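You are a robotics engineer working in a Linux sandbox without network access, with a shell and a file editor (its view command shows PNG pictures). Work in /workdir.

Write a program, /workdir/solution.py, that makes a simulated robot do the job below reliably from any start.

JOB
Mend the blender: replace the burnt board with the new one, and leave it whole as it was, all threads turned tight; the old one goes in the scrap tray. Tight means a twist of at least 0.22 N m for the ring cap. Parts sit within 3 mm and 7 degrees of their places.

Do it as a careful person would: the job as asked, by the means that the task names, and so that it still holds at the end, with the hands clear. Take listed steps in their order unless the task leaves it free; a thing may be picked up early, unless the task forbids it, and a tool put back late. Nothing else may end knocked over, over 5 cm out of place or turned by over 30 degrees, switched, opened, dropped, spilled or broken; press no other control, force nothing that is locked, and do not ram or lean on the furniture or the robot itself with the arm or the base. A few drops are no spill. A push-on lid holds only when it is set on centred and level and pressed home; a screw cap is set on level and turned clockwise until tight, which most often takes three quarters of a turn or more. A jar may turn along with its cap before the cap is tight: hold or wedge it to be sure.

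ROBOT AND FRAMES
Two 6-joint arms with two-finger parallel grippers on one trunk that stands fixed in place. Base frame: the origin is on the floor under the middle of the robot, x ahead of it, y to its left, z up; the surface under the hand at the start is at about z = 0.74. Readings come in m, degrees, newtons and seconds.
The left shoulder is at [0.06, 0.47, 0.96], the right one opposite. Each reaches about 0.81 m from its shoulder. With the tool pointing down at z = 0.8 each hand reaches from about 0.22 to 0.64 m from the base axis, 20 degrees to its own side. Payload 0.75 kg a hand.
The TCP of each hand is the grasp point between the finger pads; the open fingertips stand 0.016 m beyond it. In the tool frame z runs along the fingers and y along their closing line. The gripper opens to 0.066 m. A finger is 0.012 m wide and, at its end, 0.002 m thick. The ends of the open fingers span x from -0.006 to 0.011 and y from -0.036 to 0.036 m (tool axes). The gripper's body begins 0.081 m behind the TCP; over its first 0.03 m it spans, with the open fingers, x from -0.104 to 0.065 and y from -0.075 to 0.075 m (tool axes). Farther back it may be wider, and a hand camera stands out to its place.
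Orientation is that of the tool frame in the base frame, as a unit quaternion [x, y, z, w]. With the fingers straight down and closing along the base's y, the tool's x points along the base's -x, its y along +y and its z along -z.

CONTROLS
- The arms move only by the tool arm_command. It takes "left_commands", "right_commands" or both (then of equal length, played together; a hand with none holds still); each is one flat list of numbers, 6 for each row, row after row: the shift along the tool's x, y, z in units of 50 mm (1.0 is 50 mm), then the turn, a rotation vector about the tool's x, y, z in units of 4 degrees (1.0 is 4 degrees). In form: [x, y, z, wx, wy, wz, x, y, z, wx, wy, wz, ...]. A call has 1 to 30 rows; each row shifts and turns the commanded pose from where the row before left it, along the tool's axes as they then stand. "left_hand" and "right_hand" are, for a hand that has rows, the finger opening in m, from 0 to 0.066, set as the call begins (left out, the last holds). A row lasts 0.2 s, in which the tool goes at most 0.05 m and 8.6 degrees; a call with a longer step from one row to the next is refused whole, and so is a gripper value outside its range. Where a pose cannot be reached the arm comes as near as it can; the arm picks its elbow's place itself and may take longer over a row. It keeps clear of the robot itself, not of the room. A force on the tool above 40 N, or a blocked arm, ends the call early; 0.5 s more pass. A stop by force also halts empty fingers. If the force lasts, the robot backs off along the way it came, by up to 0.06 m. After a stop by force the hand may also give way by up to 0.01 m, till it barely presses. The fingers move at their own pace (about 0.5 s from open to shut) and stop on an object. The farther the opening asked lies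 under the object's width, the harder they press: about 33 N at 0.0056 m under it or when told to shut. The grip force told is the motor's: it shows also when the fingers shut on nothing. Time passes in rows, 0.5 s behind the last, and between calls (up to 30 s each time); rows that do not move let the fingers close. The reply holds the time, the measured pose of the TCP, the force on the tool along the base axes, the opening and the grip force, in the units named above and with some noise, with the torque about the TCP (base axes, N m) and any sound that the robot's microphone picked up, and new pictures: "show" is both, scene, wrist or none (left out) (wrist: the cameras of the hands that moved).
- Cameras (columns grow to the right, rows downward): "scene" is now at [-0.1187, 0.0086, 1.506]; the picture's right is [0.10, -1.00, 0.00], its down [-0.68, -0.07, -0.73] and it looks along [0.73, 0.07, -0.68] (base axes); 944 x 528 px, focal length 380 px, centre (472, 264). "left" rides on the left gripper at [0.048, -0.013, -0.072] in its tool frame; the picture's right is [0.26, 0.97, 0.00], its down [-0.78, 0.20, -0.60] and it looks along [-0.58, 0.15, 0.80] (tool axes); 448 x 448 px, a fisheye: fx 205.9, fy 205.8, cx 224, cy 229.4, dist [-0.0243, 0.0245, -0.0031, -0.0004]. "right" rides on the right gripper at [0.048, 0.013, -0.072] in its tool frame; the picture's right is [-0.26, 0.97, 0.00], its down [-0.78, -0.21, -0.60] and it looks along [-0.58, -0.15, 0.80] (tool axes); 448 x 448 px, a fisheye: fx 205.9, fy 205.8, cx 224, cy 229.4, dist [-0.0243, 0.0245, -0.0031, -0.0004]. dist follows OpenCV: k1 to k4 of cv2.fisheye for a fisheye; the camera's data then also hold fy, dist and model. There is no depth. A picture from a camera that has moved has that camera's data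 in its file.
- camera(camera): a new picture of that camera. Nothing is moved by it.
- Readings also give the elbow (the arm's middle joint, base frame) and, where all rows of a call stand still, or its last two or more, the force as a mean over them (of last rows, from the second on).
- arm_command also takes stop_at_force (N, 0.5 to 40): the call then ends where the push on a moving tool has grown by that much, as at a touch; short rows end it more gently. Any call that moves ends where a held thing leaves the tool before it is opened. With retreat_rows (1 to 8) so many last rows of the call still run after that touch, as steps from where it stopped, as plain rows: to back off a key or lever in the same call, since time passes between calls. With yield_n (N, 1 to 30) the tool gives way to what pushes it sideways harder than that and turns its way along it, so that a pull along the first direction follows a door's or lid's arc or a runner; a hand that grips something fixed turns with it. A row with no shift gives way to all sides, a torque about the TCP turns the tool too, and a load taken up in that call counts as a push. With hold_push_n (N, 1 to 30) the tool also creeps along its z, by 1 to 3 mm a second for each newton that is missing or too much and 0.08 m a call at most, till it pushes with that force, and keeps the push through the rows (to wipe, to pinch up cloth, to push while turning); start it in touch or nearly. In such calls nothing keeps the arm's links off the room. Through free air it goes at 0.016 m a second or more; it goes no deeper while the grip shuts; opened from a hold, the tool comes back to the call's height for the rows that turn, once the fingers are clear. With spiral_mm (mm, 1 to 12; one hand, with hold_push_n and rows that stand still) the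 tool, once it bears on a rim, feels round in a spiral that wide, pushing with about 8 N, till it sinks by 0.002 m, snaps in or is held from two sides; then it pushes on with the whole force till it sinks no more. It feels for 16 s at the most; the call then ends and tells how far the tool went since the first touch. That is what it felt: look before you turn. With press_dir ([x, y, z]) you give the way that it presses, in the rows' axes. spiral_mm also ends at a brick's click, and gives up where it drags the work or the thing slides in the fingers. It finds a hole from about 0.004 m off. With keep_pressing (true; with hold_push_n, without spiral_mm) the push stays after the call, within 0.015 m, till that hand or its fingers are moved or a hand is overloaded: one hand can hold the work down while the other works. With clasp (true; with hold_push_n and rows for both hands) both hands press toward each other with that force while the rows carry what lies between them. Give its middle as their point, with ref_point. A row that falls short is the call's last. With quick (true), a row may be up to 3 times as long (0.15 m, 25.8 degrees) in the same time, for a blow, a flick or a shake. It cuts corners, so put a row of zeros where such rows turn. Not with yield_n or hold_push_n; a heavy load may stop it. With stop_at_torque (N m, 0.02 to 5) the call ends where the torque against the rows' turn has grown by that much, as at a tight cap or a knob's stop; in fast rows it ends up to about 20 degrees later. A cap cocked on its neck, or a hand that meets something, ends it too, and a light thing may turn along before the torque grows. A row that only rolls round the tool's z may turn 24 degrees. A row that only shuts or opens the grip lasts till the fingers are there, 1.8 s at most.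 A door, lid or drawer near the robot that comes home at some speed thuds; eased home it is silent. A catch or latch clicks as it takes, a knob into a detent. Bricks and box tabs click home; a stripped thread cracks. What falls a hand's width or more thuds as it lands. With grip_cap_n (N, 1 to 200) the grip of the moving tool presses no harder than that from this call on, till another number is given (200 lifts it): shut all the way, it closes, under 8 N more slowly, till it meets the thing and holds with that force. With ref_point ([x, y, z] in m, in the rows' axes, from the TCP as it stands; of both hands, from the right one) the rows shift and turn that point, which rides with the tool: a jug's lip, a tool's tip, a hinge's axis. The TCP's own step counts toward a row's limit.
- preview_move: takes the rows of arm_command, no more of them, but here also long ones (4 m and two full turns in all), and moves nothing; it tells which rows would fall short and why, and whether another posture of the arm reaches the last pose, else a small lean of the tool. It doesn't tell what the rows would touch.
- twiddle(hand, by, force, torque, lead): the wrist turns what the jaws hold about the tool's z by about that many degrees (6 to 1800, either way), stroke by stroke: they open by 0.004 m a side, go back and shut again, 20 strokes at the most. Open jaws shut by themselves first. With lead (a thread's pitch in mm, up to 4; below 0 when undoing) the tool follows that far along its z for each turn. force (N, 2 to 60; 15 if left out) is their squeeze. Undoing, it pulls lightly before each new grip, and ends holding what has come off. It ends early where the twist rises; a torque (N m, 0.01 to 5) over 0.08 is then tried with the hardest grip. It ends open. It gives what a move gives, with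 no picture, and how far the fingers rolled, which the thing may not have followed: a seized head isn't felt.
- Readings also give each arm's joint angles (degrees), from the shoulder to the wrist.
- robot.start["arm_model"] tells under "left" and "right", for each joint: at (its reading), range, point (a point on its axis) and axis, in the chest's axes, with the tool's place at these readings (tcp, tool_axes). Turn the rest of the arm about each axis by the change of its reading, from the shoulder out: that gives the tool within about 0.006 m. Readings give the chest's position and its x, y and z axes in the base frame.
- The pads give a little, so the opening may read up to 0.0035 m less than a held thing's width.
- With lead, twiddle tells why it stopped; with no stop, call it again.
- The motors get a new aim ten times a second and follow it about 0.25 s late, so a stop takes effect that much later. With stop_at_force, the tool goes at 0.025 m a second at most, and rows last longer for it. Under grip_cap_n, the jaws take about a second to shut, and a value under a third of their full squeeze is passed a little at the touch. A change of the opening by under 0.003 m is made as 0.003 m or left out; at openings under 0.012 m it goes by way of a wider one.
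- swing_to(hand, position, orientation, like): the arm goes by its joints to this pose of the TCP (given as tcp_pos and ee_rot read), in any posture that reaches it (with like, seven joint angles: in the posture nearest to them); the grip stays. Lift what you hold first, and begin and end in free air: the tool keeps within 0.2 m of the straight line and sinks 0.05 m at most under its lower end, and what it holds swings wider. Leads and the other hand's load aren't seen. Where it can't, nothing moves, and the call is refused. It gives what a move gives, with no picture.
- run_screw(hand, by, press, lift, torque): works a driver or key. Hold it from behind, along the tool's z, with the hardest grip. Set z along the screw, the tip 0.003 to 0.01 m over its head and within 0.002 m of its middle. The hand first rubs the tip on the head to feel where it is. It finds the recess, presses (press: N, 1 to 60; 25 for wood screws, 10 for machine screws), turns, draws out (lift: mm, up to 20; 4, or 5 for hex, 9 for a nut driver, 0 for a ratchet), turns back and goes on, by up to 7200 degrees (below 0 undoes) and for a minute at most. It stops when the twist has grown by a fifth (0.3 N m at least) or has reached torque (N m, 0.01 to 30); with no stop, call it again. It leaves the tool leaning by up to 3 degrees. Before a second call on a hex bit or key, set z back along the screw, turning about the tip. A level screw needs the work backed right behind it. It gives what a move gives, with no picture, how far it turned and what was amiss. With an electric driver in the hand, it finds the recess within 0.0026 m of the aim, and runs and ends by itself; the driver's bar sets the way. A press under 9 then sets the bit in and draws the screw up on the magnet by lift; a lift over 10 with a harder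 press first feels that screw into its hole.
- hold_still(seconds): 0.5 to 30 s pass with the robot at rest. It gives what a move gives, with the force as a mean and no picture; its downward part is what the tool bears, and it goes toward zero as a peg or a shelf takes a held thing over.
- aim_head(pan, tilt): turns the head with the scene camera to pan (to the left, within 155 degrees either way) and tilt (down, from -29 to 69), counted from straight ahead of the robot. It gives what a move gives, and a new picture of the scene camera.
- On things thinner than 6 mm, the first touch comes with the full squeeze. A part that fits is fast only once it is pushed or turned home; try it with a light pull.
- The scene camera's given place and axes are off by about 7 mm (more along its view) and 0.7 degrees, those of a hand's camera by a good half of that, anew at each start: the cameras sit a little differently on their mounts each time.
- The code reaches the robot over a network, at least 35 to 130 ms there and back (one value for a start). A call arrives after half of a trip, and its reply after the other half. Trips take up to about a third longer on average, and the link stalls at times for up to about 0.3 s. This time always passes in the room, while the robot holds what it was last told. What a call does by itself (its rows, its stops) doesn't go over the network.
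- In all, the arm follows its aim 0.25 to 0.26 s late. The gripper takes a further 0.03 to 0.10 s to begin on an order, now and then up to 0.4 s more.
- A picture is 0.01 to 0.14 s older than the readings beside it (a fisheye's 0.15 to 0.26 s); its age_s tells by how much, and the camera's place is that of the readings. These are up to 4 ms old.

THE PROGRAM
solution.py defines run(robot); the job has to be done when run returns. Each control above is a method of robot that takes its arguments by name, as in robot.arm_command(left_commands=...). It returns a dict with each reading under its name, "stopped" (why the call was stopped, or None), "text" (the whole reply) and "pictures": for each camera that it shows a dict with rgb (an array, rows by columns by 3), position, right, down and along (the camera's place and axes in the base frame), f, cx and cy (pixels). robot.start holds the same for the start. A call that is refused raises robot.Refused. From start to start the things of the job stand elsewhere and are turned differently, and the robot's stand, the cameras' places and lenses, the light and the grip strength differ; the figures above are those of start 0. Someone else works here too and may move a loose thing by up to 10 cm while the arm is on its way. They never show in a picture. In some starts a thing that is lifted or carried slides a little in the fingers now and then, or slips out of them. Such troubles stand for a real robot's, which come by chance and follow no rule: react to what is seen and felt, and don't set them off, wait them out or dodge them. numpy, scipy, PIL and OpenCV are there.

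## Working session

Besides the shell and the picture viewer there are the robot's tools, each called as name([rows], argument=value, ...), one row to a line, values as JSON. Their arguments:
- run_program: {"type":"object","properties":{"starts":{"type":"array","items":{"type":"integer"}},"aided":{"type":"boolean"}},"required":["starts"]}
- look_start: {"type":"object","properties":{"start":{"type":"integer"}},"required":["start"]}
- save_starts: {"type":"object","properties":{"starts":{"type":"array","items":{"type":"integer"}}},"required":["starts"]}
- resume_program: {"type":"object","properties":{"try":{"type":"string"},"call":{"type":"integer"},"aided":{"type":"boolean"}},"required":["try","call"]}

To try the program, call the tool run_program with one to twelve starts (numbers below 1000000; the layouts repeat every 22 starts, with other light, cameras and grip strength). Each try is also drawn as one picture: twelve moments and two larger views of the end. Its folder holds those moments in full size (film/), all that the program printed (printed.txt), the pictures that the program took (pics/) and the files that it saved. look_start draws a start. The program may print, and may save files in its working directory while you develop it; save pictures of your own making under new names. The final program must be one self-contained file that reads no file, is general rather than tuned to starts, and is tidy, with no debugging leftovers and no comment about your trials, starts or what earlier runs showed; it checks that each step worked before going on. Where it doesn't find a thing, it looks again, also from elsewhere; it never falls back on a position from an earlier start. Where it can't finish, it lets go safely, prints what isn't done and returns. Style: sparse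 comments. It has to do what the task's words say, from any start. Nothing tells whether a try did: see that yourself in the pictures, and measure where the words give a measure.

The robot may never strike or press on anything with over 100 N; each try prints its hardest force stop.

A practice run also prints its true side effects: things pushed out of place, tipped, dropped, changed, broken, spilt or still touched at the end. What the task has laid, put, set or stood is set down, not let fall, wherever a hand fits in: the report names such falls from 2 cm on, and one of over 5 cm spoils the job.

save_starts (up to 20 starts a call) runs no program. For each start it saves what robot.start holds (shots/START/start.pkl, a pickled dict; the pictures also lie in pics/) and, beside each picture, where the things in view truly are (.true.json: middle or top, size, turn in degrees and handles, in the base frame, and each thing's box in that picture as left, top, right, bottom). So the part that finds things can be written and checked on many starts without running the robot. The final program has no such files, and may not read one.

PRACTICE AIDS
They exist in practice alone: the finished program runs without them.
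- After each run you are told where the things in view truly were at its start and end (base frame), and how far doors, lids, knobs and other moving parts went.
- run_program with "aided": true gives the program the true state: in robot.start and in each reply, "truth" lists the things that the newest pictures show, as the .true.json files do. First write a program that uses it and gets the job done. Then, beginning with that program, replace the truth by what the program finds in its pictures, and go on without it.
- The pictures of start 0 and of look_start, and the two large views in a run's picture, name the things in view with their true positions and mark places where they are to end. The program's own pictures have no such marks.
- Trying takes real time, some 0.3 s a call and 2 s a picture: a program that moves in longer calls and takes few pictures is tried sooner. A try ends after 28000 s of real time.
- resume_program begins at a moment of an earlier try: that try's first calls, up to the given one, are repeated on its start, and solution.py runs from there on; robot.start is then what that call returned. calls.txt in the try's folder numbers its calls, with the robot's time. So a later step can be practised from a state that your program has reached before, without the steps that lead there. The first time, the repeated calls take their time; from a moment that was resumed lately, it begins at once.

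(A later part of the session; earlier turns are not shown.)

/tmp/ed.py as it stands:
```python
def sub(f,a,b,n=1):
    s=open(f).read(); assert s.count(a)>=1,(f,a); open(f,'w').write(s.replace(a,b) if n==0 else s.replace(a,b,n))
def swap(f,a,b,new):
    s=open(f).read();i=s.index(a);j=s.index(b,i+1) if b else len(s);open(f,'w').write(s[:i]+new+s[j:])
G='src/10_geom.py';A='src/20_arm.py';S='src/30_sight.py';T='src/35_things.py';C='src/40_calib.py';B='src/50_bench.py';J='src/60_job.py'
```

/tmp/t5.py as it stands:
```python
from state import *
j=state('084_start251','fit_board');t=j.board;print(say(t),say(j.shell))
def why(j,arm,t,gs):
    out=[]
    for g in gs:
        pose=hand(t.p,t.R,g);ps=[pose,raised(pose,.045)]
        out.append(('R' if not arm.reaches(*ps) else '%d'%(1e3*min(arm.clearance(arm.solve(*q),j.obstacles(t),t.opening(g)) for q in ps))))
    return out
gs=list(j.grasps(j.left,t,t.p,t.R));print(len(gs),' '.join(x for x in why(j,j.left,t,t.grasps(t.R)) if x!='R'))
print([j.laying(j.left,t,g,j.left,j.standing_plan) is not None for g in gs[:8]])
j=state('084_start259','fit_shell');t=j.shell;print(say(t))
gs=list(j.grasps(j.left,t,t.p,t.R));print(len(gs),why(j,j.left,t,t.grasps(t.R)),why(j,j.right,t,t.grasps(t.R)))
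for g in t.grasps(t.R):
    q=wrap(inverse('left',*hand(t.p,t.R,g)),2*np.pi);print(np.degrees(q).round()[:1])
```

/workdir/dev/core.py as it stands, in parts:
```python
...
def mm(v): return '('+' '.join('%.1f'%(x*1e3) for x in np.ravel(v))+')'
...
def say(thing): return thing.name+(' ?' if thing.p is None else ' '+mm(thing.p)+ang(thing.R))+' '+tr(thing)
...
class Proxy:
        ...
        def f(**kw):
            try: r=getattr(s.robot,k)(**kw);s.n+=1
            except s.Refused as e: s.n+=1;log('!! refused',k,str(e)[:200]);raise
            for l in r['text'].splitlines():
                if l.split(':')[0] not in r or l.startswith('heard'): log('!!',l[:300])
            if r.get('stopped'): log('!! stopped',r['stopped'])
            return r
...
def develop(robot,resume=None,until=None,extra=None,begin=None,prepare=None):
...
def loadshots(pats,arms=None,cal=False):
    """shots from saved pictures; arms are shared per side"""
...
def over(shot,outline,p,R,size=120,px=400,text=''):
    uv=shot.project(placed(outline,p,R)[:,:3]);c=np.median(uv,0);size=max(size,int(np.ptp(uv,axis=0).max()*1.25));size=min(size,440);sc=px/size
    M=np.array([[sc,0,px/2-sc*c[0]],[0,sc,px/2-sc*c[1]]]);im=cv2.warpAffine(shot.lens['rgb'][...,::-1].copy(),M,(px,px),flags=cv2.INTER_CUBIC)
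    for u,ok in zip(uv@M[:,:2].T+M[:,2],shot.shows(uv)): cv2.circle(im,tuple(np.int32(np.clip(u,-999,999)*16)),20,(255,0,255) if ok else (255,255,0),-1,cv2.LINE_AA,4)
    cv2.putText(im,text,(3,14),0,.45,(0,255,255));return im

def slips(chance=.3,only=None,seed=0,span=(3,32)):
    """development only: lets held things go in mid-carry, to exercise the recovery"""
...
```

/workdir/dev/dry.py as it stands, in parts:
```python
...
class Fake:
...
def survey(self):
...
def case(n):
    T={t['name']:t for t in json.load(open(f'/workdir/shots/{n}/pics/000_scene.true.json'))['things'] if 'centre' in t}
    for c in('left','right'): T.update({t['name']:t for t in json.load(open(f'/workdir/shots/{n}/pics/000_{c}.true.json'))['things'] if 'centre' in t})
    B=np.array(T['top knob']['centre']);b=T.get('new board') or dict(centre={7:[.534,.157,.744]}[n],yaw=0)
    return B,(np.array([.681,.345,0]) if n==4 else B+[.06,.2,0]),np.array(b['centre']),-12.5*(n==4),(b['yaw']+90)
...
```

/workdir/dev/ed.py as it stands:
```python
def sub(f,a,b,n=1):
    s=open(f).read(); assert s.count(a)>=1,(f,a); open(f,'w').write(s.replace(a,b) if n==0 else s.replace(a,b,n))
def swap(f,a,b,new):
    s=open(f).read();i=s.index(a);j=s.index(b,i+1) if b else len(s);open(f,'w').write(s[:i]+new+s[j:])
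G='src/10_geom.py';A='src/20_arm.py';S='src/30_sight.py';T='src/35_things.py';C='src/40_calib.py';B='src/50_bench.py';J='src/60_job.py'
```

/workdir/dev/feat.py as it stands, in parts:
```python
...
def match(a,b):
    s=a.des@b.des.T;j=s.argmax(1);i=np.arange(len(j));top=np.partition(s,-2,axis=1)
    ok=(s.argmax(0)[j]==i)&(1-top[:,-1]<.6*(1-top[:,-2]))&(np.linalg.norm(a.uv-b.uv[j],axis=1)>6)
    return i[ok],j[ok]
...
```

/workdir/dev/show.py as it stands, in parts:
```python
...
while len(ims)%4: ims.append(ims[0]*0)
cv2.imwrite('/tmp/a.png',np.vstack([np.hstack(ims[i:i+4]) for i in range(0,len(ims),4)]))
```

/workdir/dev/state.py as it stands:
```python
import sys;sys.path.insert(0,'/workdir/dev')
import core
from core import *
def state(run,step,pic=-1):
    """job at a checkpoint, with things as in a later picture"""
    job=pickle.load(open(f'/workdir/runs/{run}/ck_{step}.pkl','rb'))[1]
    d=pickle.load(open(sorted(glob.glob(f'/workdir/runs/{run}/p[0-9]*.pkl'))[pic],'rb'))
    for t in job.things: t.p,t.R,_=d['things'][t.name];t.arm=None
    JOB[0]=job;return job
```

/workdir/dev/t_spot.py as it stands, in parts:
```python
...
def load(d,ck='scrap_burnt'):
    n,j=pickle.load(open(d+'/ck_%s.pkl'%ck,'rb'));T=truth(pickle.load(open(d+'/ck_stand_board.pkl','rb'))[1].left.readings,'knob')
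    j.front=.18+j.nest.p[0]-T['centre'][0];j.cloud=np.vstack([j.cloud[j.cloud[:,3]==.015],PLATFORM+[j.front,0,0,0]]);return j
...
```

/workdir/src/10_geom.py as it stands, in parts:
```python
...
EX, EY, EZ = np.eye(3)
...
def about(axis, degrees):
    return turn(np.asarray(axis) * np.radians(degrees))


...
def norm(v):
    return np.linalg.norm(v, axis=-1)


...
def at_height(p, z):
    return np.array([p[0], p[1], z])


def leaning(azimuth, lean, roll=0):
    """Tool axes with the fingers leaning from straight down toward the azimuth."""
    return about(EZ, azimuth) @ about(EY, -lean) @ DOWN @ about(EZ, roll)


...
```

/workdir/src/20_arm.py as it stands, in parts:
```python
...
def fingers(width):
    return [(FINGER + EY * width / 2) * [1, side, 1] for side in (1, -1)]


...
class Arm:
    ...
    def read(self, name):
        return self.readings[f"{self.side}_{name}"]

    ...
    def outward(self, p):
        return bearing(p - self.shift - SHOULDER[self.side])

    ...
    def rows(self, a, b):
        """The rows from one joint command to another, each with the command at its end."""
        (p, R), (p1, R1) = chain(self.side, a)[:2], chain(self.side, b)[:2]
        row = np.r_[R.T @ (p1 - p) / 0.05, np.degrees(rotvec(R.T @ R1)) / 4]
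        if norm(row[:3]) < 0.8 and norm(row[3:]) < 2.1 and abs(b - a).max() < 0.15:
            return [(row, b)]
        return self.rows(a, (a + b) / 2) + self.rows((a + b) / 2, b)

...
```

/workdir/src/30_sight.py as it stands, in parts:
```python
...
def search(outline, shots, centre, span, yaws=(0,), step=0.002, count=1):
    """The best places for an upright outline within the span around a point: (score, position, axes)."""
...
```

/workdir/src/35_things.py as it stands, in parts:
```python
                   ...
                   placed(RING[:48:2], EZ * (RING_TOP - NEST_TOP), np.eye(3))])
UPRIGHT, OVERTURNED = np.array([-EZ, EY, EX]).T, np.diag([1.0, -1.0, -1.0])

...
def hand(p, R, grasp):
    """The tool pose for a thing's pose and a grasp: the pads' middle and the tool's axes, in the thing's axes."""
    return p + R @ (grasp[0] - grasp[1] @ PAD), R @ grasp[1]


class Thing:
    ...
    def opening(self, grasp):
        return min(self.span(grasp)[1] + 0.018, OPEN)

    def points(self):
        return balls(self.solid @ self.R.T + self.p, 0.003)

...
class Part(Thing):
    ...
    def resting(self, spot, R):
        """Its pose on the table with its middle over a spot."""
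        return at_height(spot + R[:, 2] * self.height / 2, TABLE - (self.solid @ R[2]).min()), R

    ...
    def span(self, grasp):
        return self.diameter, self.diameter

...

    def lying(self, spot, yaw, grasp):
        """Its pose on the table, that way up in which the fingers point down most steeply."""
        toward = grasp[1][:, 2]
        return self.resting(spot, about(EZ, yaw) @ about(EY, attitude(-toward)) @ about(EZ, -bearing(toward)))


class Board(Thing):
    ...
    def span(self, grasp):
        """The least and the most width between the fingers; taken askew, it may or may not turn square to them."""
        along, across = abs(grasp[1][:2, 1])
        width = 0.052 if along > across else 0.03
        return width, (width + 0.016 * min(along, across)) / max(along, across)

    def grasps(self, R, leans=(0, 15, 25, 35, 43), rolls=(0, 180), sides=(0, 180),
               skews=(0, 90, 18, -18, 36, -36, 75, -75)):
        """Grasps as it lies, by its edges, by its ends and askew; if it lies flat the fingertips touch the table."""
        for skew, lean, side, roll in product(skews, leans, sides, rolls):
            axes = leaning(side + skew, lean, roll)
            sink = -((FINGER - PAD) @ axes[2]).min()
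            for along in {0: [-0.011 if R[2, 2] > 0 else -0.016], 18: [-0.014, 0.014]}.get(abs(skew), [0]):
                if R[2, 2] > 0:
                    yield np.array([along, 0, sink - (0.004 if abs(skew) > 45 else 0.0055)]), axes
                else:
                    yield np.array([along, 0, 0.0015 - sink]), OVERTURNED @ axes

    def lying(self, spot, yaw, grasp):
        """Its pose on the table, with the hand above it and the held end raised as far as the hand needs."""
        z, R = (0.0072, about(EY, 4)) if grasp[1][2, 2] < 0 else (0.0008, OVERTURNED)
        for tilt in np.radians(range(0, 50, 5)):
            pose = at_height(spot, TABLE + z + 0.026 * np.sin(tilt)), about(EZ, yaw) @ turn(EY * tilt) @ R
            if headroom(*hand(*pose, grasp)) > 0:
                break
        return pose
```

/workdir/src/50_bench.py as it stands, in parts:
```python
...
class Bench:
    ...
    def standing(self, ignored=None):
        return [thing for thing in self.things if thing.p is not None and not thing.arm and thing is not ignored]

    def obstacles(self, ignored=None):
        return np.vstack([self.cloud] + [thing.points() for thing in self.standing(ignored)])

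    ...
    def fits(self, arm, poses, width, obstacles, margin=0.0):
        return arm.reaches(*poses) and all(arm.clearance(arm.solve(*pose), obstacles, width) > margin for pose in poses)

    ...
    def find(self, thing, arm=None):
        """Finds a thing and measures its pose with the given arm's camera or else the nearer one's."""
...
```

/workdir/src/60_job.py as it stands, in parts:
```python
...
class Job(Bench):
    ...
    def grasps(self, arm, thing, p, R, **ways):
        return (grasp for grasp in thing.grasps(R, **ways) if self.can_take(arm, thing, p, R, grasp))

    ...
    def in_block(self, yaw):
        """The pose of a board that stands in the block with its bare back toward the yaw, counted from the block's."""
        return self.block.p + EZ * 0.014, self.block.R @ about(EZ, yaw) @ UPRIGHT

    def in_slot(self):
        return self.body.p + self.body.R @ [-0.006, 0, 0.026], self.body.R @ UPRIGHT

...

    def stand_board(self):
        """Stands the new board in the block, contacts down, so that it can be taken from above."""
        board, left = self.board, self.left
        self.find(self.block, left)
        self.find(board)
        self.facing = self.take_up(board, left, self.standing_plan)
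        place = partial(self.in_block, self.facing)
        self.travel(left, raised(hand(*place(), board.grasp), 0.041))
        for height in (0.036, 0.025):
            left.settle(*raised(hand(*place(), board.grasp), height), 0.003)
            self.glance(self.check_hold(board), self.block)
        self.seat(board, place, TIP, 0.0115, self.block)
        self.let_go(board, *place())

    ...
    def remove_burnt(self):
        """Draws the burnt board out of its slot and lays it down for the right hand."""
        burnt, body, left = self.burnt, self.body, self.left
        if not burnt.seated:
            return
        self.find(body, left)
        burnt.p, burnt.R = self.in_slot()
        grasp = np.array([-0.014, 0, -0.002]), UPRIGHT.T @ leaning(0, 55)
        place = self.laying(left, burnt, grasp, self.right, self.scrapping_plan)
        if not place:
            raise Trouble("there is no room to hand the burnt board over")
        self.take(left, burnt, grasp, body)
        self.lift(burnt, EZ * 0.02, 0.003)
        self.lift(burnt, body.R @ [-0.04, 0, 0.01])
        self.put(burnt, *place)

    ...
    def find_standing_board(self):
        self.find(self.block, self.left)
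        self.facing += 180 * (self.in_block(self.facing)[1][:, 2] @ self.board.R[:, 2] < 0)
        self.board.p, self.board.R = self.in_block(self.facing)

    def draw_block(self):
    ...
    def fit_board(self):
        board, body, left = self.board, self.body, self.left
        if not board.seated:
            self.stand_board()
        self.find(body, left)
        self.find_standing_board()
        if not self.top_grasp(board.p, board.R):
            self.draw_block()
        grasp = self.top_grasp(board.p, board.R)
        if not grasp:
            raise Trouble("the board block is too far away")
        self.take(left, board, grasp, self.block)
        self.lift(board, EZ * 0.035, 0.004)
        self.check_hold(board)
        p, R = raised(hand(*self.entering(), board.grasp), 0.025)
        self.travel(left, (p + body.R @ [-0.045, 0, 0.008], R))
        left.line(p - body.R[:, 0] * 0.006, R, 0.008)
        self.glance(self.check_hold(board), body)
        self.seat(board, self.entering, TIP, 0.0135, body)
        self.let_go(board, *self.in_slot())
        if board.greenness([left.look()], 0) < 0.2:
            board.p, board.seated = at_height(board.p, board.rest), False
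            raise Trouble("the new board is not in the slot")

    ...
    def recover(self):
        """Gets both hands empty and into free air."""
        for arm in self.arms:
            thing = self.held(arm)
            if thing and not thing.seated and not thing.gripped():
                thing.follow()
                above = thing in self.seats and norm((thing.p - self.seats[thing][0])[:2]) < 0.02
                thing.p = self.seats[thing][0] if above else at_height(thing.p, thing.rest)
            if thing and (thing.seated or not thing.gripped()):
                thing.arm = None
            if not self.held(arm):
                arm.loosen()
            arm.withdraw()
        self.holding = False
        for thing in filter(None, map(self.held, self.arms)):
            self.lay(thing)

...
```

```bash
cd /workdir; cp /tmp/t5.py dev/t5.py; python dev/t5.py
```

```text
new board (595.2 312.6 741.8)[yaw 22.1 z [  0.   0. -90.]] TRUE [0.535, 0.269, 0.771] yaw 89.0 tilt 1 z [0.745, 0.797] shell (461.8 344.4 813.2)[yaw -38.8 z [ 0.  0. 90.]] TRUE [0.467, 0.344, 0.777] yaw -74.0 tilt 0 z [0.74, 0.815]
60 16 12 12 16 11 11 17 3 0 -6 -8 -14 -14 -4 -2 -2 -4 -4 -4 -4 -4 -4 -4 -4 -8 14 40 10 32 10 32 14 40 9 24 5 20 15 18 2 15 2 14 2 6 0 4 -1 -2 -8 -8 21 46 16 21 16 21 21 46 6 31 -5 -7 -4 13 -11 -18 -7 0 -11 -20 -16 -20 18 13 13 18 12 7 19 22 8 2 3 -2 -2 -8 18 18 12 7 -3 -3 -3 -3 -3 -2 -2 -2 -1 -1 0 0 0 -8 1 -1 -1 1 -2 -4 -4 -4 -5 -7 -8 -13
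[False, False, False, False, False, False, False, False]
shell (314.8 198.9 766.4)[yaw -44.3 z [-89.2   0.   -0.8]] TRUE [0.298, 0.543, 0.777] yaw -24.0 tilt 0 z [0.74, 0.815]
0 ['0', 'R', '-29', 'R', '-5', 'R', '-30', 'R', 'R', 'R', '-41', 'R', '-28', 'R'] ['R', 'R', 'R', 'R', 'R', 'R', 'R', 'R', 'R', 'R', 'R', 'R', 'R', 'R']
[[ 47.  20. 123.   0.  37.   3.]]
[[  47.   20.  125.    0.   36. -177.]]
[[ 47.  30. 108.   1.  58.   2.]]
[[  47.   28.  110.    1.   57. -178.]]
[[ 48.  14. 138.  -3.  14.   6.]]
[[  48.   14.  139.   -4.   13. -173.]]
[[46. 39. 94.  1. 76.  2.]]
[[  46.   38.   96.    1.   75. -178.]]
[[  48.   12.  149. -167.    8.  171.]]
[[  49.   13.  150. -169.   10.   -7.]]
[[46. 49. 80.  1. 92.  1.]]
[[  46.   47.   82.    1.   91. -179.]]
[[  49.   16.  157. -174.   32.  179.]]
[[  50.   18.  157. -174.   35.   -1.]]
```

```bash
cd /workdir; cat > dev/zone2.py <<'E'
import os;os.environ['OMP_NUM_THREADS']=os.environ['OPENBLAS_NUM_THREADS']='1'
from dry import *
from multiprocessing import Pool
def pushes(self, thing, arm):
    others,own=self.obstacles(thing),thing.points();middle=at_height(own[:,:3].mean(0),TABLE)
    tree=KDTree(others[others[:,2]<.8,:2])
    for length,way in product((0.04,0.08),map(heading,range(0,360,30))):
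        if min(tree.query(own[:,:2]+way[:2]*k)[0].min() for k in (.02,length/2,length))<.006: continue
        if not any(next(self.grasps(a,thing,thing.p+way*length,thing.R),None) for a in self.arms): continue
        behind=middle+way*(((own[:,:3]-middle)@way).min()-0.014)
        for lean,swing,roll in product((0,15,28,40),(0,30,-30,60,-60),(0,90,-90,180,45,-45,135,-135)):
            R=leaning(arm.outward(middle)+swing,lean,roll);tip=np.array([.0036,0,.0165])
            p=behind+EZ*.003-R@tip
            if self.fits(arm,[(p,R),(p+EZ*.04,R)],0,self.obstacles()) and self.fits(arm,[(p+way*k,R) for k in(length/2,length+.014)],0,others):
                yield way,length,(lean,swing,roll);break
def one(a):
    n,attr=a;c=case(n);robot=Fake(pickle.load(open('/workdir/shots/0/start.pkl','rb')));robot.turned=0;job=JOB[0]=Job(robot);job.case=c
    job.foot=c[0][0]+.2;job.survey();t=getattr(job,attr);job.board.p=None;rng=np.random.default_rng(1);rows=[];bad=tot=0
    pts=np.vstack([o.points()[:,:2] for o in job.standing(t) if o.p[2]<.8])
    for dx in np.arange(.12,-.041,-.02):
        row=''
        for dy in np.arange(.06,-.121,-.02):
            spot=job.nest.p+[dx,dy,0];R=about(EZ,rng.uniform(0,360))
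            t.p,t.R=t.resting(spot,R) if isinstance(t,Part) else t.lying(spot,rng.uniform(0,360),(0,DOWN))
            if KDTree(pts).query(t.points()[:,:2])[0].min()<.006: row+='#';continue
            ok=any(next(job.grasps(arm,t,t.p,t.R),None) for arm in job.arms)
            if ok: row+='.';continue
            r=[arm.side[0] for arm in job.arms if next(pushes(job,t,arm),None)];row+=(r or 'x')[0];tot+=1;bad+=not r
        rows.append(row)
    return ['%d %s %d/%d'%(n,attr,bad,tot)]+rows
if __name__=='__main__':
    with Pool(2) as P: rs=P.map(one,[(int(n),a) for a in sys.argv[1].split(',') for n in sys.argv[2:]],1)
    for l in zip(*rs): print(' '.join(x.ljust(16) for x in l))
E
cd dev; time python zone2.py knob,board 0 1 3
```

```text
0 knob 2/7       1 knob 18/20     3 knob 35/37     0 board 0/3      1 board 14/15    3 board 23/24   
..........       ....lxxxx.       ...xxxxxxx       ..........       .....xxxxx       ....xxxxxx      
..........       ...xxxxx..       ..xxxxxxxx       ..........       ....xxxx..       ...xxxxxxx      
...llr....       ..lxxxx...       .lxxxxxxxx       ..l.l.....       ..l.xxx...       ..xxxxxxxx      
..lxxr....       ..xxxxx...       .xxxxxxxx.       #.l####...       #.x####x..       #.x####x..      
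#######...       #######...       #######xx.       ########..       ########..       ########..      
#######...       #######...       #######x..       ########..       ########..       ########l.      
#######...       #######...       #######x..       ########..       ########..       ########..      
#######...       #######...       #######l..       ########..       ########..       ########..      
#######...       #######...       #######...       #######...       #######...       #######...      
real	2m37.813s
user	4m19.614s
sys	0m0.111s
```

```bash
cd /workdir; cat > dev/t5.py <<'E'
from state import *
j=state('084_start242','stand_board',36);t=j.board;print(say(t),mm(j.nest.p))
s=loadshots('runs/084_start242/p036*',cal=True)[0];p,R=s.arm.pose();G=t.R.T@R
print('closing',G[:,1].round(2),'toward',G[:,2].round(2))
for g in j.grasps(j.left,t,t.p,t.R):
    pose=hand(t.p,t.R,g);print(mm(g[0]),g[1][:,1].round(2),g[1][:,2].round(2),mm(pose[0]),t.span(g),[mm((f[:4].mean(0))@pose[1].T+pose[0]) for f in fingers(t.opening(g))])
cv2.imwrite('/tmp/a.png',np.hstack([over(s,t.outline,t.p,t.R,size=300,px=450)]+[over(x,t.outline,t.p,t.R,size=150,px=450) for x in loadshots('runs/084_start242/p039*',cal=True)]))
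E
python dev/t5.py; grep -n "pic 36" -A22 runs/084_start242/log.txt | grep "line\|grip" | cut -c1-120
```

```text
new board (520.9 59.4 747.5)[yaw 154.3 z [-2.7  2.9 86.1]] TRUE [0.519, -0.025, 0.744] yaw 36.0 tilt 86 z [0.737, 0.751] (422.4 67.5 765.5)
closing [ 0.97  0.26 -0.  ] toward [-0.11  0.4  -0.91]
(0.0 0.0 2.9) [0.97 0.26 0.  ] [-0.11  0.41 -0.91] (522.2 68.1 758.8) (0.052, np.float64(0.05812154846022228)) ['(487.2 63.6 744.9)', '(553.9 50.9 747.0)']
(0.0 0.0 3.3) [0.97 0.26 0.  ] [-0.15  0.55 -0.82] (522.5 69.4 757.6) (0.052, np.float64(0.05812154846022228)) ['(487.0 62.9 745.8)', '(553.8 50.3 747.9)']
(0.0 0.0 3.3) [-0.97 -0.26  0.  ] [-0.18  0.66 -0.73] (521.6 65.4 761.4) (0.052, np.float64(0.05812154846022228)) ['(553.6 49.6 748.6)', '(486.9 62.3 746.4)']
331-  line -> l (522.1 68.7 777.1) err (1.2 -1.1 -0.7) F [-0.8, -0.1, 2.1] Tz -0.14
333-    line -> l (522.1 68.7 773.4) err (-0.4 0.1 -1.0) F [-7.2, 3.8, 2.8] Tz 0.09
334-    line -> l (522.1 68.7 769.3) err (-0.7 0.9 -1.5) F [-8.8, 5.6, 3.6] Tz -0.06
335-    line -> l (522.1 68.7 764.8) err (-0.1 1.2 -0.4) F [4.3, -3.7, 2.4] Tz -0.14
336-    line -> l (522.0 68.8 761.4) err (0.8 1.0 0.9) F [-0.6, 1.1, 2.2] Tz -0.16
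337-    line -> l (522.0 68.8 759.1) err (-0.8 0.4 -1.1) F [-4.8, 3.4, 3.6] Tz -0.16
339-  grip -> l (0,) 0.0086 27.9N
341-  File "/workdir/src/60_job.py", line 573, in persist
344-  File "/workdir/src/60_job.py", line 190, in stand_board
347-  File "/workdir/src/60_job.py", line 158, in take_up
```

View /tmp/a.png

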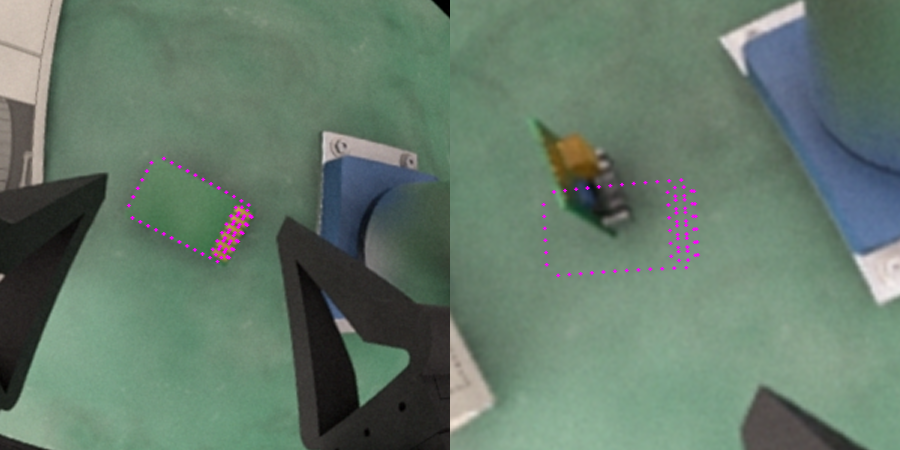

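```bash
cd /workdir; cat > dev/takes.py <<'E'
import glob,re,sys,collections
C=collections.defaultdict(list)
for f in sorted(glob.glob('/workdir/runs/*/log.txt')):
    run=f.split('/')[-2]
    if int(run[:3])<int(sys.argv[1]): continue
    L=open(f).read().splitlines()
    for i,l in enumerate(L):
        m=re.match(r'\s*take (new|burnt) board \((\S+) (\S+) (\S+)\)\[yaw \S+ z \[\s*(\S+)\s+(\S+)\s+(\S+?)\s*\]',l)
        if m and abs(float(m[7]))>60:
            seg=L[i:i+70];o=next(x for x in seg if 'grip ->' in x);o=float(re.search(r'(0\.\d+)',o)[1])
            j=next((k for k,x in enumerate(seg) if x.strip().startswith('take ->') or 'Trouble' in x),len(seg))
            g=[x for x in seg[:j] if '(0,)' in x]
            if not g: continue
            after=' '.join(L[i+j:i+j+14]).split('check_hold ->')[0]
            C[m[1],'back' if float(m[7])>0 else 'parts',round(o,3)].append((float(g[0].split()[-2]),'LEFT' if 'left the' in after else '',run[:3]+'/'+run[9:]))
for k,v in sorted(C.items()):
    w=collections.Counter(round(x[0]*1e3) for x in v);print(k,len(v),dict(w),[x[2] for x in v if x[1]],[x[2] for x in v][:5] if k[2]>.05 else '')
E
python dev/takes.py 64; python dev/takes.py 84
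```

```text
('burnt', 'back', 0.048) 10 {0: 2, 29: 8} [] 
('burnt', 'parts', 0.048) 106 {29: 78, 25: 26, 27: 2} ['081/192', '083/223', '083/223'] 
('burnt', 'parts', 0.055) 2 {25: 1, 0: 1} [] ['079/149', '083/226']
('burnt', 'parts', 0.066) 2 {51: 1, 24: 1} [] ['078/148', '080/160']
('new', 'back', 0.048) 172 {29: 167, 0: 5} [] 
('new', 'back', 0.066) 22 {51: 20, 56: 1, 9: 1} [] ['064/0', '066/14', '066/25', '074/44', '074/47']
('new', 'parts', 0.048) 4 {29: 4} [] 
('new', 'parts', 0.066) 1 {35: 1} [] ['076/119']
('burnt', 'back', 0.048) 5 {29: 5} [] 
('burnt', 'parts', 0.048) 8 {25: 1, 29: 7} [] 
('new', 'back', 0.048) 19 {29: 19} [] 
('new', 'back', 0.066) 2 {9: 1, 51: 1} [] ['084/242', '084/245']
('new', 'parts', 0.048) 2 {29: 2} [] 
```

```bash
cd /workdir; python - <<'E'
import sys;sys.path.insert(0,'dev')
from ed import *
swap(T,'''            for along in {0: [-0.011''','''    def lying(self, spot, yaw, grasp):
        """Its pose on the table, with the hand''','''            for along in {0: [-0.011 if R[2, 2] > 0 else -0.016], 18: [-0.014, 0.014]}.get(abs(skew), [0]):
                if R[2, 2] < 0:
                    yield np.array([along, 0, 0.0015 - sink]), OVERTURNED @ axes
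                elif abs(skew) > 45:
                    yield np.array([along, 0, sink - 0.0062]), ON_ITS_PARTS.T @ axes
                else:
                    yield np.array([along, 0, sink - 0.0055]), axes

''')
sub(T,'(0.0072, about(EY, 4))','(0.0072, ON_ITS_PARTS)')
sub(T,'UPRIGHT, OVERTURNED = np.array([-EZ, EY, EX]).T, np.diag([1.0, -1.0, -1.0])','UPRIGHT, ON_ITS_PARTS, OVERTURNED = np.array([-EZ, EY, EX]).T, about(EY, 4), np.diag([1.0, -1.0, -1.0])')
sub(J,'''        board, left = self.board, self.left
        self.find(self.block, left)
''','''        board, left = self.board, self.left
        if board.seated:
            return
        self.find(self.block, left)
''')
sub(J,'''        if not board.seated:
            self.stand_board()
        self.find(body, left)
''','''        self.stand_board()
        self.find(body, left)
''')
sub(J,'''        self.board.p, self.board.R = self.in_block(self.facing)
''','''        self.board.p, self.board.R = self.seats[self.board] = self.in_block(self.facing)
''')
sub(J,'        burnt.p, burnt.R = self.in_slot()','        burnt.p, burnt.R = self.seats[burnt] = self.in_slot()')
sub(J,'''                above = thing in self.seats and norm((thing.p - self.seats[thing][0])[:2]) < 0.02
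                thing.p = self.seats[thing][0] if above else at_height(thing.p, thing.rest)
''','''                # What is lost right over its seat is looked for there first.
                thing.seated = thing in self.seats and norm((thing.p - self.seats[thing][0])[:2]) < 0.02
                thing.p = self.seats[thing][0] if thing.seated else at_height(thing.p, thing.rest)
''')
E
grep -n "seated" src/*.py | cut -c1-140
```

```text
src/35_things.py:59:        self.p, self.R, self.seated, self.seen_by = None, np.eye(3), False, None
src/50_bench.py:230:            thing.seated &= width > 0.005
src/50_bench.py:242:        thing.seated = False
src/50_bench.py:244:    def let_go(self, thing, p, R, seated=True):
src/50_bench.py:247:        thing.p, thing.R, thing.seated, thing.arm = p, R, seated, None
src/60_job.py:30:        self.burnt.seated, self.holding, self.seats = True, False, {}
src/60_job.py:188:        if board.seated:
src/60_job.py:243:        part.seated = part.p[2] > BODY_TOP
src/60_job.py:247:        return part.seated
src/60_job.py:256:        seated, off = self.sight(part), part.p - self.place_on(part, below)[0]
src/60_job.py:258:        return seated and off[2] < margin and norm(off[:2]) < 0.0035
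src/60_job.py:335:        if not shell.seated:
src/60_job.py:349:        if not burnt.seated:
src/60_job.py:412:            board.p, board.seated = at_height(board.p, board.rest), False
src/60_job.py:551:            if thing and not thing.seated and not thing.gripped():
src/60_job.py:554:                thing.seated = thing in self.seats and norm((thing.p - self.seats[thing][0])[:2]) < 0.02
src/60_job.py:555:                thing.p = self.seats[thing][0] if thing.seated else at_height(thing.p, thing.rest)
src/60_job.py:556:            if thing and (thing.seated or not thing.gripped()):
```

```bash
cd /workdir; cat > solution.py <<'E'
import sys; sys.path.insert(0,'/workdir/dev')
from core import *
def run(robot): develop(robot,until='fit_shell',prepare=slips(only=dict(stand_board=.4,remove_burnt=.7,scrap_burnt=.2,fit_board=.7),span=(5,22)))
E
```

```text
(no output)
```

run_program(starts=[242,264,267,278,286,289,300,262,265,268], aided=true)

```text
start 242: the program ran to its end; ended at 1582 s after 782 calls; force stops 0; side effects: none; picture: runs/085_start242/film.png
truly, at the start (base frame, m): new board middle [0.519, -0.025, 0.744], turned 36.0 degrees; handle shell middle [0.42, 0.07, 0.903], turned -90.0 degrees; ring cap middle [0.42, 0.07, 0.947], turned -90.0 degrees; top knob middle [0.42, 0.07, 0.96], turned -90.0 degrees; scrap tray top [0.46, -0.23, 0.744], turned -90.0 degrees; blender body middle [0.42, 0.07, 0.854], turned -90.0 degrees; scrap tray middle [0.46, -0.23, 0.757], turned -90.0 degrees
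truly, at the end (base frame, m): new board middle [0.409, 0.069, 0.899], turned -87.0 degrees; handle shell middle [0.516, 0.433, 0.777], turned -43.0 degrees; ring cap middle [0.455, 0.552, 0.746], turned 136.0 degrees; top knob middle [0.425, 0.462, 0.746], turned -43.0 degrees; burnt board middle [0.462, -0.229, 0.748], turned -45.0 degrees; scrap tray top [0.46, -0.23, 0.744], turned -90.0 degrees; blender body middle [0.42, 0.07, 0.854], turned -87.0 degrees; board block middle [0.478, 0.27, 0.748], turned -93.0 degrees; leaflet middle [0.697, -0.111, 0.873], turned -87.0 degrees; scrap tray middle [0.46, -0.23, 0.757], turned -90.0 degrees
  [drop] remove_burnt (366.7 68.4 953.0) rel (-56.1 1.6 187.5) w 0.000
remove_burnt: left arm: dropped
  [drop] fit_board (480.4 259.9 848.1) rel (57.6 193.1 82.6) w 0.000
fit_board: left arm: dropped
fit_board: the fingers have not got the new board
DONE 1582.4 782 98

start 264: the program ran to its end; ended at 1405 s after 659 calls; force stops 0; side effects: none; picture: runs/085_start264/film.png
truly, at the start (base frame, m): new board middle [0.519, -0.025, 0.744], turned 36.0 degrees; handle shell middle [0.42, 0.07, 0.903], turned -90.0 degrees; ring cap middle [0.42, 0.07, 0.947], turned -90.0 degrees; top knob middle [0.42, 0.07, 0.96], turned -90.0 degrees; scrap tray top [0.46, -0.23, 0.744], turned -90.0 degrees; blender body middle [0.42, 0.07, 0.854], turned -90.0 degrees; scrap tray middle [0.46, -0.23, 0.757], turned -90.0 degrees
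truly, at the end (base frame, m): new board middle [0.409, 0.069, 0.899], turned -87.0 degrees; handle shell middle [0.517, 0.432, 0.777], turned -46.0 degrees; ring cap middle [0.455, 0.552, 0.746], turned 143.0 degrees; top knob middle [0.426, 0.462, 0.746], turned -43.0 degrees; burnt board middle [0.463, -0.229, 0.748], turned -45.0 degrees; scrap tray top [0.46, -0.23, 0.744], turned -90.0 degrees; blender body middle [0.42, 0.07, 0.854], turned -87.0 degrees; board block middle [0.479, 0.27, 0.748], turned -91.0 degrees; leaflet middle [0.697, -0.11, 0.873], turned -87.0 degrees; scrap tray middle [0.46, -0.23, 0.757], turned -90.0 degrees
  [drop] stand_board (520.7 -32.1 772.4) rel (98.2 -99.1 6.9) w 0.000
stand_board: right arm: dropped
  [drop] remove_burnt (367.8 69.3 953.8) rel (-54.7 2.3 188.3) w 0.000
remove_burnt: left arm: dropped
DONE 1404.7 659 81

start 267: the program ran to its end; ended at 1312 s after 675 calls; force stops 0; side effects: rw body is still touched; rw burnt was dropped, not set down; picture: runs/085_start267/film.png
truly, at the start (base frame, m): new board middle [0.637, 0.375, 0.744], turned 8.0 degrees; handle shell middle [0.52, 0.17, 0.903], turned -90.0 degrees; ring cap middle [0.52, 0.17, 0.947], turned -90.0 degrees; top knob middle [0.52, 0.17, 0.96], turned -90.0 degrees; scrap tray top [0.56, -0.13, 0.744], turned -90.0 degrees; blender body middle [0.52, 0.17, 0.854], turned -90.0 degrees; scrap tray middle [0.56, -0.13, 0.757], turned -90.0 degrees
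truly, at the end (base frame, m): new board middle [0.584, 0.37, 0.771], turned 89.0 degrees; handle shell middle [0.494, 0.484, 0.777], turned -56.0 degrees; ring cap middle [0.612, 0.543, 0.746], turned 127.0 degrees; top knob middle [0.524, 0.574, 0.746], turned -44.0 degrees; burnt board middle [0.373, 0.249, 0.745], turned -116.0 degrees; scrap tray top [0.56, -0.13, 0.744], turned -90.0 degrees; blender body middle [0.52, 0.17, 0.855], turned -87.0 degrees; board block middle [0.579, 0.37, 0.748], turned -91.0 degrees; scrap tray middle [0.56, -0.13, 0.757], turned -90.0 degrees; leaflet middle [0.773, -0.115, 0.873], turned -99.0 degrees
stand_board: the new board is not where it was
  [drop] remove_burnt (495.2 173.7 935.0) rel (-26.3 -1.8 169.5) w 0.000
remove_burnt: left arm: dropped
remove_burnt: the fingers have not got the burnt board
remove_burnt: the fingers have not got the burnt board
remove_burnt: the fingers have not got the burnt board
remove_burnt: the fingers have not got the burnt board
remove_burnt: the fingers have not got the burnt board
remove_burnt: the fingers have not got the burnt board
FAILED in remove_burnt Trouble('given up')

start 278: the program ran to its end; ended at 1596 s after 818 calls; force stops 0; side effects: none; picture: runs/085_start278/film.png
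truly, at the start (base frame, m): new board middle [0.604, 0.15, 0.744], turned -30.0 degrees; handle shell middle [0.47, 0.12, 0.903], turned -90.0 degrees; ring cap middle [0.47, 0.12, 0.947], turned -90.0 degrees; top knob middle [0.47, 0.12, 0.96], turned -90.0 degrees; scrap tray top [0.51, -0.18, 0.744], turned -90.0 degrees; blender body middle [0.47, 0.12, 0.854], turned -90.0 degrees; scrap tray middle [0.51, -0.18, 0.757], turned -90.0 degrees
truly, at the end (base frame, m): new board middle [0.459, 0.119, 0.899], turned -87.0 degrees; handle shell middle [0.441, 0.608, 0.777], turned -24.0 degrees; ring cap middle [0.562, 0.548, 0.746], turned 132.0 degrees; top knob middle [0.47, 0.519, 0.746], turned -42.0 degrees; burnt board middle [0.511, -0.18, 0.749], turned 124.0 degrees; scrap tray top [0.51, -0.18, 0.744], turned -90.0 degrees; blender body middle [0.47, 0.12, 0.854], turned -87.0 degrees; board block middle [0.53, 0.319, 0.748], turned -91.0 degrees; scrap tray middle [0.51, -0.18, 0.757], turned -90.0 degrees; leaflet middle [0.805, 0.003, 0.873], turned -94.0 degrees
  [drop] stand_board (602.7 145.6 790.5) rel (140.4 24.8 25.0) w 0.000
stand_board: left arm: dropped
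  [drop] remove_burnt (448.2 110.8 941.1) rel (-14.1 -10.0 175.6) w 0.007
remove_burnt: left arm: dropped
  [drop] fit_board (514.7 276.7 873.7) rel (52.4 155.9 108.2) w 0.000
fit_board: left arm: dropped
DONE 1596.2 818 100

start 286: the program ran to its end; ended at 1569 s after 759 calls; force stops 0; side effects: none; picture: runs/085_start286/film.png
truly, at the start (base frame, m): new board middle [0.519, -0.025, 0.744], turned 36.0 degrees; handle shell middle [0.42, 0.07, 0.903], turned -90.0 degrees; ring cap middle [0.42, 0.07, 0.947], turned -90.0 degrees; top knob middle [0.42, 0.07, 0.96], turned -90.0 degrees; scrap tray top [0.46, -0.23, 0.744], turned -90.0 degrees; blender body middle [0.42, 0.07, 0.854], turned -90.0 degrees; board block middle [0.48, 0.27, 0.748], turned -90.0 degrees; scrap tray middle [0.46, -0.23, 0.757], turned -90.0 degrees
truly, at the end (base frame, m): new board middle [0.409, 0.07, 0.899], turned -87.0 degrees; handle shell middle [0.338, 0.492, 0.777], turned -36.0 degrees; ring cap middle [0.455, 0.552, 0.746], turned 141.0 degrees; top knob middle [0.427, 0.462, 0.746], turned -41.0 degrees; burnt board middle [0.462, -0.228, 0.748], turned -44.0 degrees; scrap tray top [0.458, -0.23, 0.744], turned -90.0 degrees; blender body middle [0.42, 0.07, 0.854], turned -87.0 degrees; board block middle [0.48, 0.269, 0.748], turned -92.0 degrees; leaflet middle [0.697, -0.111, 0.873], turned -87.0 degrees; scrap tray middle [0.458, -0.23, 0.757], turned -90.0 degrees
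stand_board: the new board is not where it was
  [drop] stand_board (467.4 -43.5 779.2) rel (45.3 -111.2 13.7) w 0.000
stand_board: right arm: dropped
  [drop] remove_burnt (373.5 69.3 950.2) rel (-48.6 1.6 184.7) w 0.000
remove_burnt: left arm: dropped
  [drop] fit_board (485.1 271.8 835.9) rel (63.0 204.1 70.4) w 0.000
fit_board: left arm: dropped
DONE 1569.1 759 95

start 289: the program ran to its end; ended at 3336 s after 1609 calls; force stops 0; side effects: none; picture: runs/085_start289/film.png
truly, at the start (base frame, m): new board middle [0.637, 0.375, 0.744], turned 8.0 degrees; handle shell middle [0.52, 0.17, 0.903], turned -90.0 degrees; ring cap middle [0.52, 0.17, 0.947], turned -90.0 degrees; top knob middle [0.52, 0.17, 0.96], turned -90.0 degrees; scrap tray top [0.56, -0.13, 0.744], turned -90.0 degrees; blender body middle [0.52, 0.17, 0.854], turned -90.0 degrees
truly, at the end (base frame, m): new board middle [0.509, 0.169, 0.899], turned -88.0 degrees; handle shell middle [0.492, 0.484, 0.777], turned -51.0 degrees; ring cap middle [0.611, 0.542, 0.746], turned 126.0 degrees; top knob middle [0.524, 0.574, 0.746], turned -44.0 degrees; burnt board middle [0.562, -0.129, 0.749], turned -115.0 degrees; scrap tray top [0.56, -0.13, 0.744], turned -90.0 degrees; scrap tray middle [0.56, -0.13, 0.757], turned -90.0 degrees; leaflet middle [0.773, -0.115, 0.873], turned -99.0 degrees; blender body middle [0.52, 0.17, 0.854], turned -88.0 degrees; board block middle [0.58, 0.37, 0.748], turned -92.0 degrees
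  [drop] stand_board (601.4 416.1 801.6) rel (80.0 240.1 36.1) w 0.000
stand_board: left arm: dropped
  [drop] remove_burnt (500.3 173.7 933.4) rel (-21.1 -2.3 167.9) w 0.029
remove_burnt: left arm: dropped
scrap_burnt: left arm: stopped in row 7 (left hand): the held thing left the tool; the commanded pose is now the measured one
  [drop] fit_board (562.1 344.9 855.5) rel (40.7 168.9 90.0) w 0.000
fit_board: left arm: dropped
fit_board: left arm: stopped in row 10 (left hand): the held thing left the tool; the commanded pose is now the measured one
fit_board: the new board is not in the slot
fit_board: the new board is not to be found
fit_board: the new board is not to be found
fit_board: the new board is not to be found
fit_board: the new board is not to be found
FAILED in fit_board Trouble('given up')

start 300: the program ran to its end; ended at 1678 s after 859 calls; force stops 0; side effects: none; picture: runs/085_start300/film.png
truly, at the start (base frame, m): new board middle [0.604, 0.15, 0.744], turned -30.0 degrees; handle shell middle [0.47, 0.12, 0.903], turned -90.0 degrees; ring cap middle [0.47, 0.12, 0.947], turned -90.0 degrees; top knob middle [0.47, 0.12, 0.96], turned -90.0 degrees; scrap tray top [0.51, -0.18, 0.744], turned -90.0 degrees; blender body middle [0.47, 0.12, 0.854], turned -90.0 degrees; board block middle [0.53, 0.32, 0.748], turned -90.0 degrees; scrap tray middle [0.51, -0.18, 0.757], turned -90.0 degrees
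truly, at the end (base frame, m): new board middle [0.459, 0.12, 0.899], turned -87.0 degrees; handle shell middle [0.441, 0.609, 0.777], turned -27.0 degrees; ring cap middle [0.559, 0.548, 0.746], turned 128.0 degrees; top knob middle [0.473, 0.519, 0.746], turned -43.0 degrees; burnt board middle [0.51, -0.181, 0.749], turned 124.0 degrees; scrap tray top [0.51, -0.18, 0.744], turned -90.0 degrees; blender body middle [0.47, 0.12, 0.854], turned -87.0 degrees; board block middle [0.528, 0.32, 0.748], turned -92.0 degrees; scrap tray middle [0.51, -0.18, 0.757], turned -90.0 degrees; leaflet middle [0.805, 0.003, 0.873], turned -94.0 degrees
  [drop] fit_board (525.1 296.0 879.3) rel (63.3 175.1 113.8) w 0.000
fit_board: left arm: dropped
fit_board: the new board has turned in the fingers
DONE 1678.2 859 107

start 262: the program ran to its end; ended at 1550 s after 763 calls; force stops 0; side effects: rw scrap is still touched; picture: runs/085_start262/film.png
truly, at the start (base frame, m): new board middle [0.279, 0.111, 0.744], turned 96.0 degrees; handle shell middle [0.37, 0.02, 0.903], turned -90.0 degrees; ring cap middle [0.37, 0.02, 0.947], turned -90.0 degrees; top knob middle [0.37, 0.02, 0.96], turned -90.0 degrees; scrap tray top [0.41, -0.28, 0.744], turned -90.0 degrees; blender body middle [0.37, 0.02, 0.854], turned -90.0 degrees; scrap tray middle [0.41, -0.28, 0.757], turned -90.0 degrees; leaflet middle [0.593, -0.269, 0.873], turned -88.0 degrees; board block middle [0.43, 0.22, 0.748], turned -90.0 degrees
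truly, at the end (base frame, m): new board middle [0.434, 0.22, 0.771], turned 89.0 degrees; handle shell middle [0.338, 0.341, 0.777], turned -54.0 degrees; ring cap middle [0.457, 0.401, 0.746], turned 139.0 degrees; top knob middle [0.369, 0.43, 0.746], turned -42.0 degrees; burnt board middle [0.464, -0.181, 0.745], turned 80.0 degrees; scrap tray top [0.414, -0.277, 0.744], turned -91.0 degrees; scrap tray middle [0.414, -0.277, 0.757], turned -91.0 degrees; leaflet middle [0.593, -0.269, 0.873], turned -88.0 degrees; blender body middle [0.37, 0.02, 0.854], turned -87.0 degrees; board block middle [0.43, 0.22, 0.748], turned -91.0 degrees
  [drop] stand_board (301.1 275.9 795.8) rel (-71.7 257.8 30.3) w 0.000
stand_board: left arm: dropped
  [drop] remove_burnt (311.2 4.6 940.8) rel (-61.6 -13.5 175.3) w 0.000
remove_burnt: left arm: dropped
  [drop] scrap_burnt (409.2 -189.8 812.8) rel (36.4 -207.9 47.3) w 0.000
scrap_burnt: right arm: dropped
scrap_burnt: the fingers have not got the burnt board
scrap_burnt: the fingers do not get down beside the burnt board
scrap_burnt: the fingers do not get down beside the burnt board
scrap_burnt: the fingers do not get down beside the burnt board
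scrap_burnt: the fingers do not get down beside the burnt board
scrap_burnt: the fingers do not get down beside the burnt board
FAILED in scrap_burnt Trouble('given up')

start 265: the program ran to its end; ended at 1319 s after 655 calls; force stops 0; side effects: rw body is still touched; rw burnt was dropped, not set down; picture: runs/085_start265/film.png
truly, at the start (base frame, m): new board middle [0.456, -0.015, 0.744], turned -156.0 degrees; handle shell middle [0.47, 0.12, 0.903], turned -90.0 degrees; ring cap middle [0.47, 0.12, 0.947], turned -90.0 degrees; top knob middle [0.47, 0.12, 0.96], turned -90.0 degrees; scrap tray top [0.51, -0.18, 0.744], turned -90.0 degrees; blender body middle [0.47, 0.12, 0.854], turned -90.0 degrees; scrap tray middle [0.51, -0.18, 0.757], turned -90.0 degrees; board block middle [0.53, 0.32, 0.748], turned -90.0 degrees
truly, at the end (base frame, m): new board middle [0.535, 0.321, 0.771], turned 89.0 degrees; handle shell middle [0.465, 0.61, 0.777], turned -27.0 degrees; ring cap middle [0.405, 0.49, 0.746], turned 124.0 degrees; top knob middle [0.495, 0.52, 0.746], turned -43.0 degrees; burnt board middle [0.3, 0.214, 0.744], turned 42.0 degrees; scrap tray top [0.51, -0.18, 0.744], turned -90.0 degrees; blender body middle [0.47, 0.12, 0.855], turned -87.0 degrees; board block middle [0.531, 0.32, 0.748], turned -91.0 degrees; leaflet middle [0.77, -0.001, 0.873], turned -76.0 degrees; scrap tray middle [0.51, -0.18, 0.757], turned -90.0 degrees
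  [drop] remove_burnt (438.8 117.2 940.1) rel (-29.1 -2.0 174.6) w 0.000
remove_burnt: left arm: dropped
remove_burnt: the fingers have not got the burnt board
remove_burnt: the fingers have not got the burnt board
remove_burnt: the fingers have not got the burnt board
remove_burnt: the fingers have not got the burnt board
remove_burnt: the fingers have not got the burnt board
remove_burnt: the fingers have not got the burnt board
FAILED in remove_burnt Trouble('given up')

start 268: the program ran to its end; ended at 1740 s after 847 calls; force stops 0; side effects: none; picture: runs/085_start268/film.png
truly, at the start (base frame, m): new board middle [0.637, 0.351, 0.75], turned -114.0 degrees; handle shell middle [0.52, 0.17, 0.903], turned -90.0 degrees; ring cap middle [0.52, 0.17, 0.947], turned -90.0 degrees; top knob middle [0.52, 0.17, 0.96], turned -90.0 degrees; scrap tray top [0.56, -0.13, 0.744], turned -90.0 degrees; blender body middle [0.52, 0.17, 0.854], turned -90.0 degrees
truly, at the end (base frame, m): new board middle [0.707, 0.287, 0.747], turned -1.0 degrees; handle shell middle [0.486, 0.488, 0.777], turned -51.0 degrees; ring cap middle [0.607, 0.546, 0.746], turned 129.0 degrees; top knob middle [0.518, 0.579, 0.746], turned -44.0 degrees; burnt board middle [0.561, -0.128, 0.749], turned -115.0 degrees; scrap tray top [0.56, -0.13, 0.744], turned -90.0 degrees; board block middle [0.649, 0.351, 0.748], turned -103.0 degrees; blender body middle [0.52, 0.17, 0.854], turned -89.0 degrees; leaflet middle [0.778, 0.064, 0.873], turned -85.0 degrees
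  [drop] remove_burnt (506.9 174.3 944.3) rel (-17.6 2.1 178.8) w 0.000
remove_burnt: left arm: dropped
  [drop] fit_board (647.8 351.5 828.3) rel (123.3 179.3 62.8) w 0.000
fit_board: left arm: dropped
fit_board: the fingers have not got the new board
fit_board: neither hand can get at the new board
fit_board: neither hand can get at the new board
fit_board: neither hand can get at the new board
fit_board: neither hand can get at the new board
fit_board: neither hand can get at the new board
FAILED in fit_board Trouble('given up')
```

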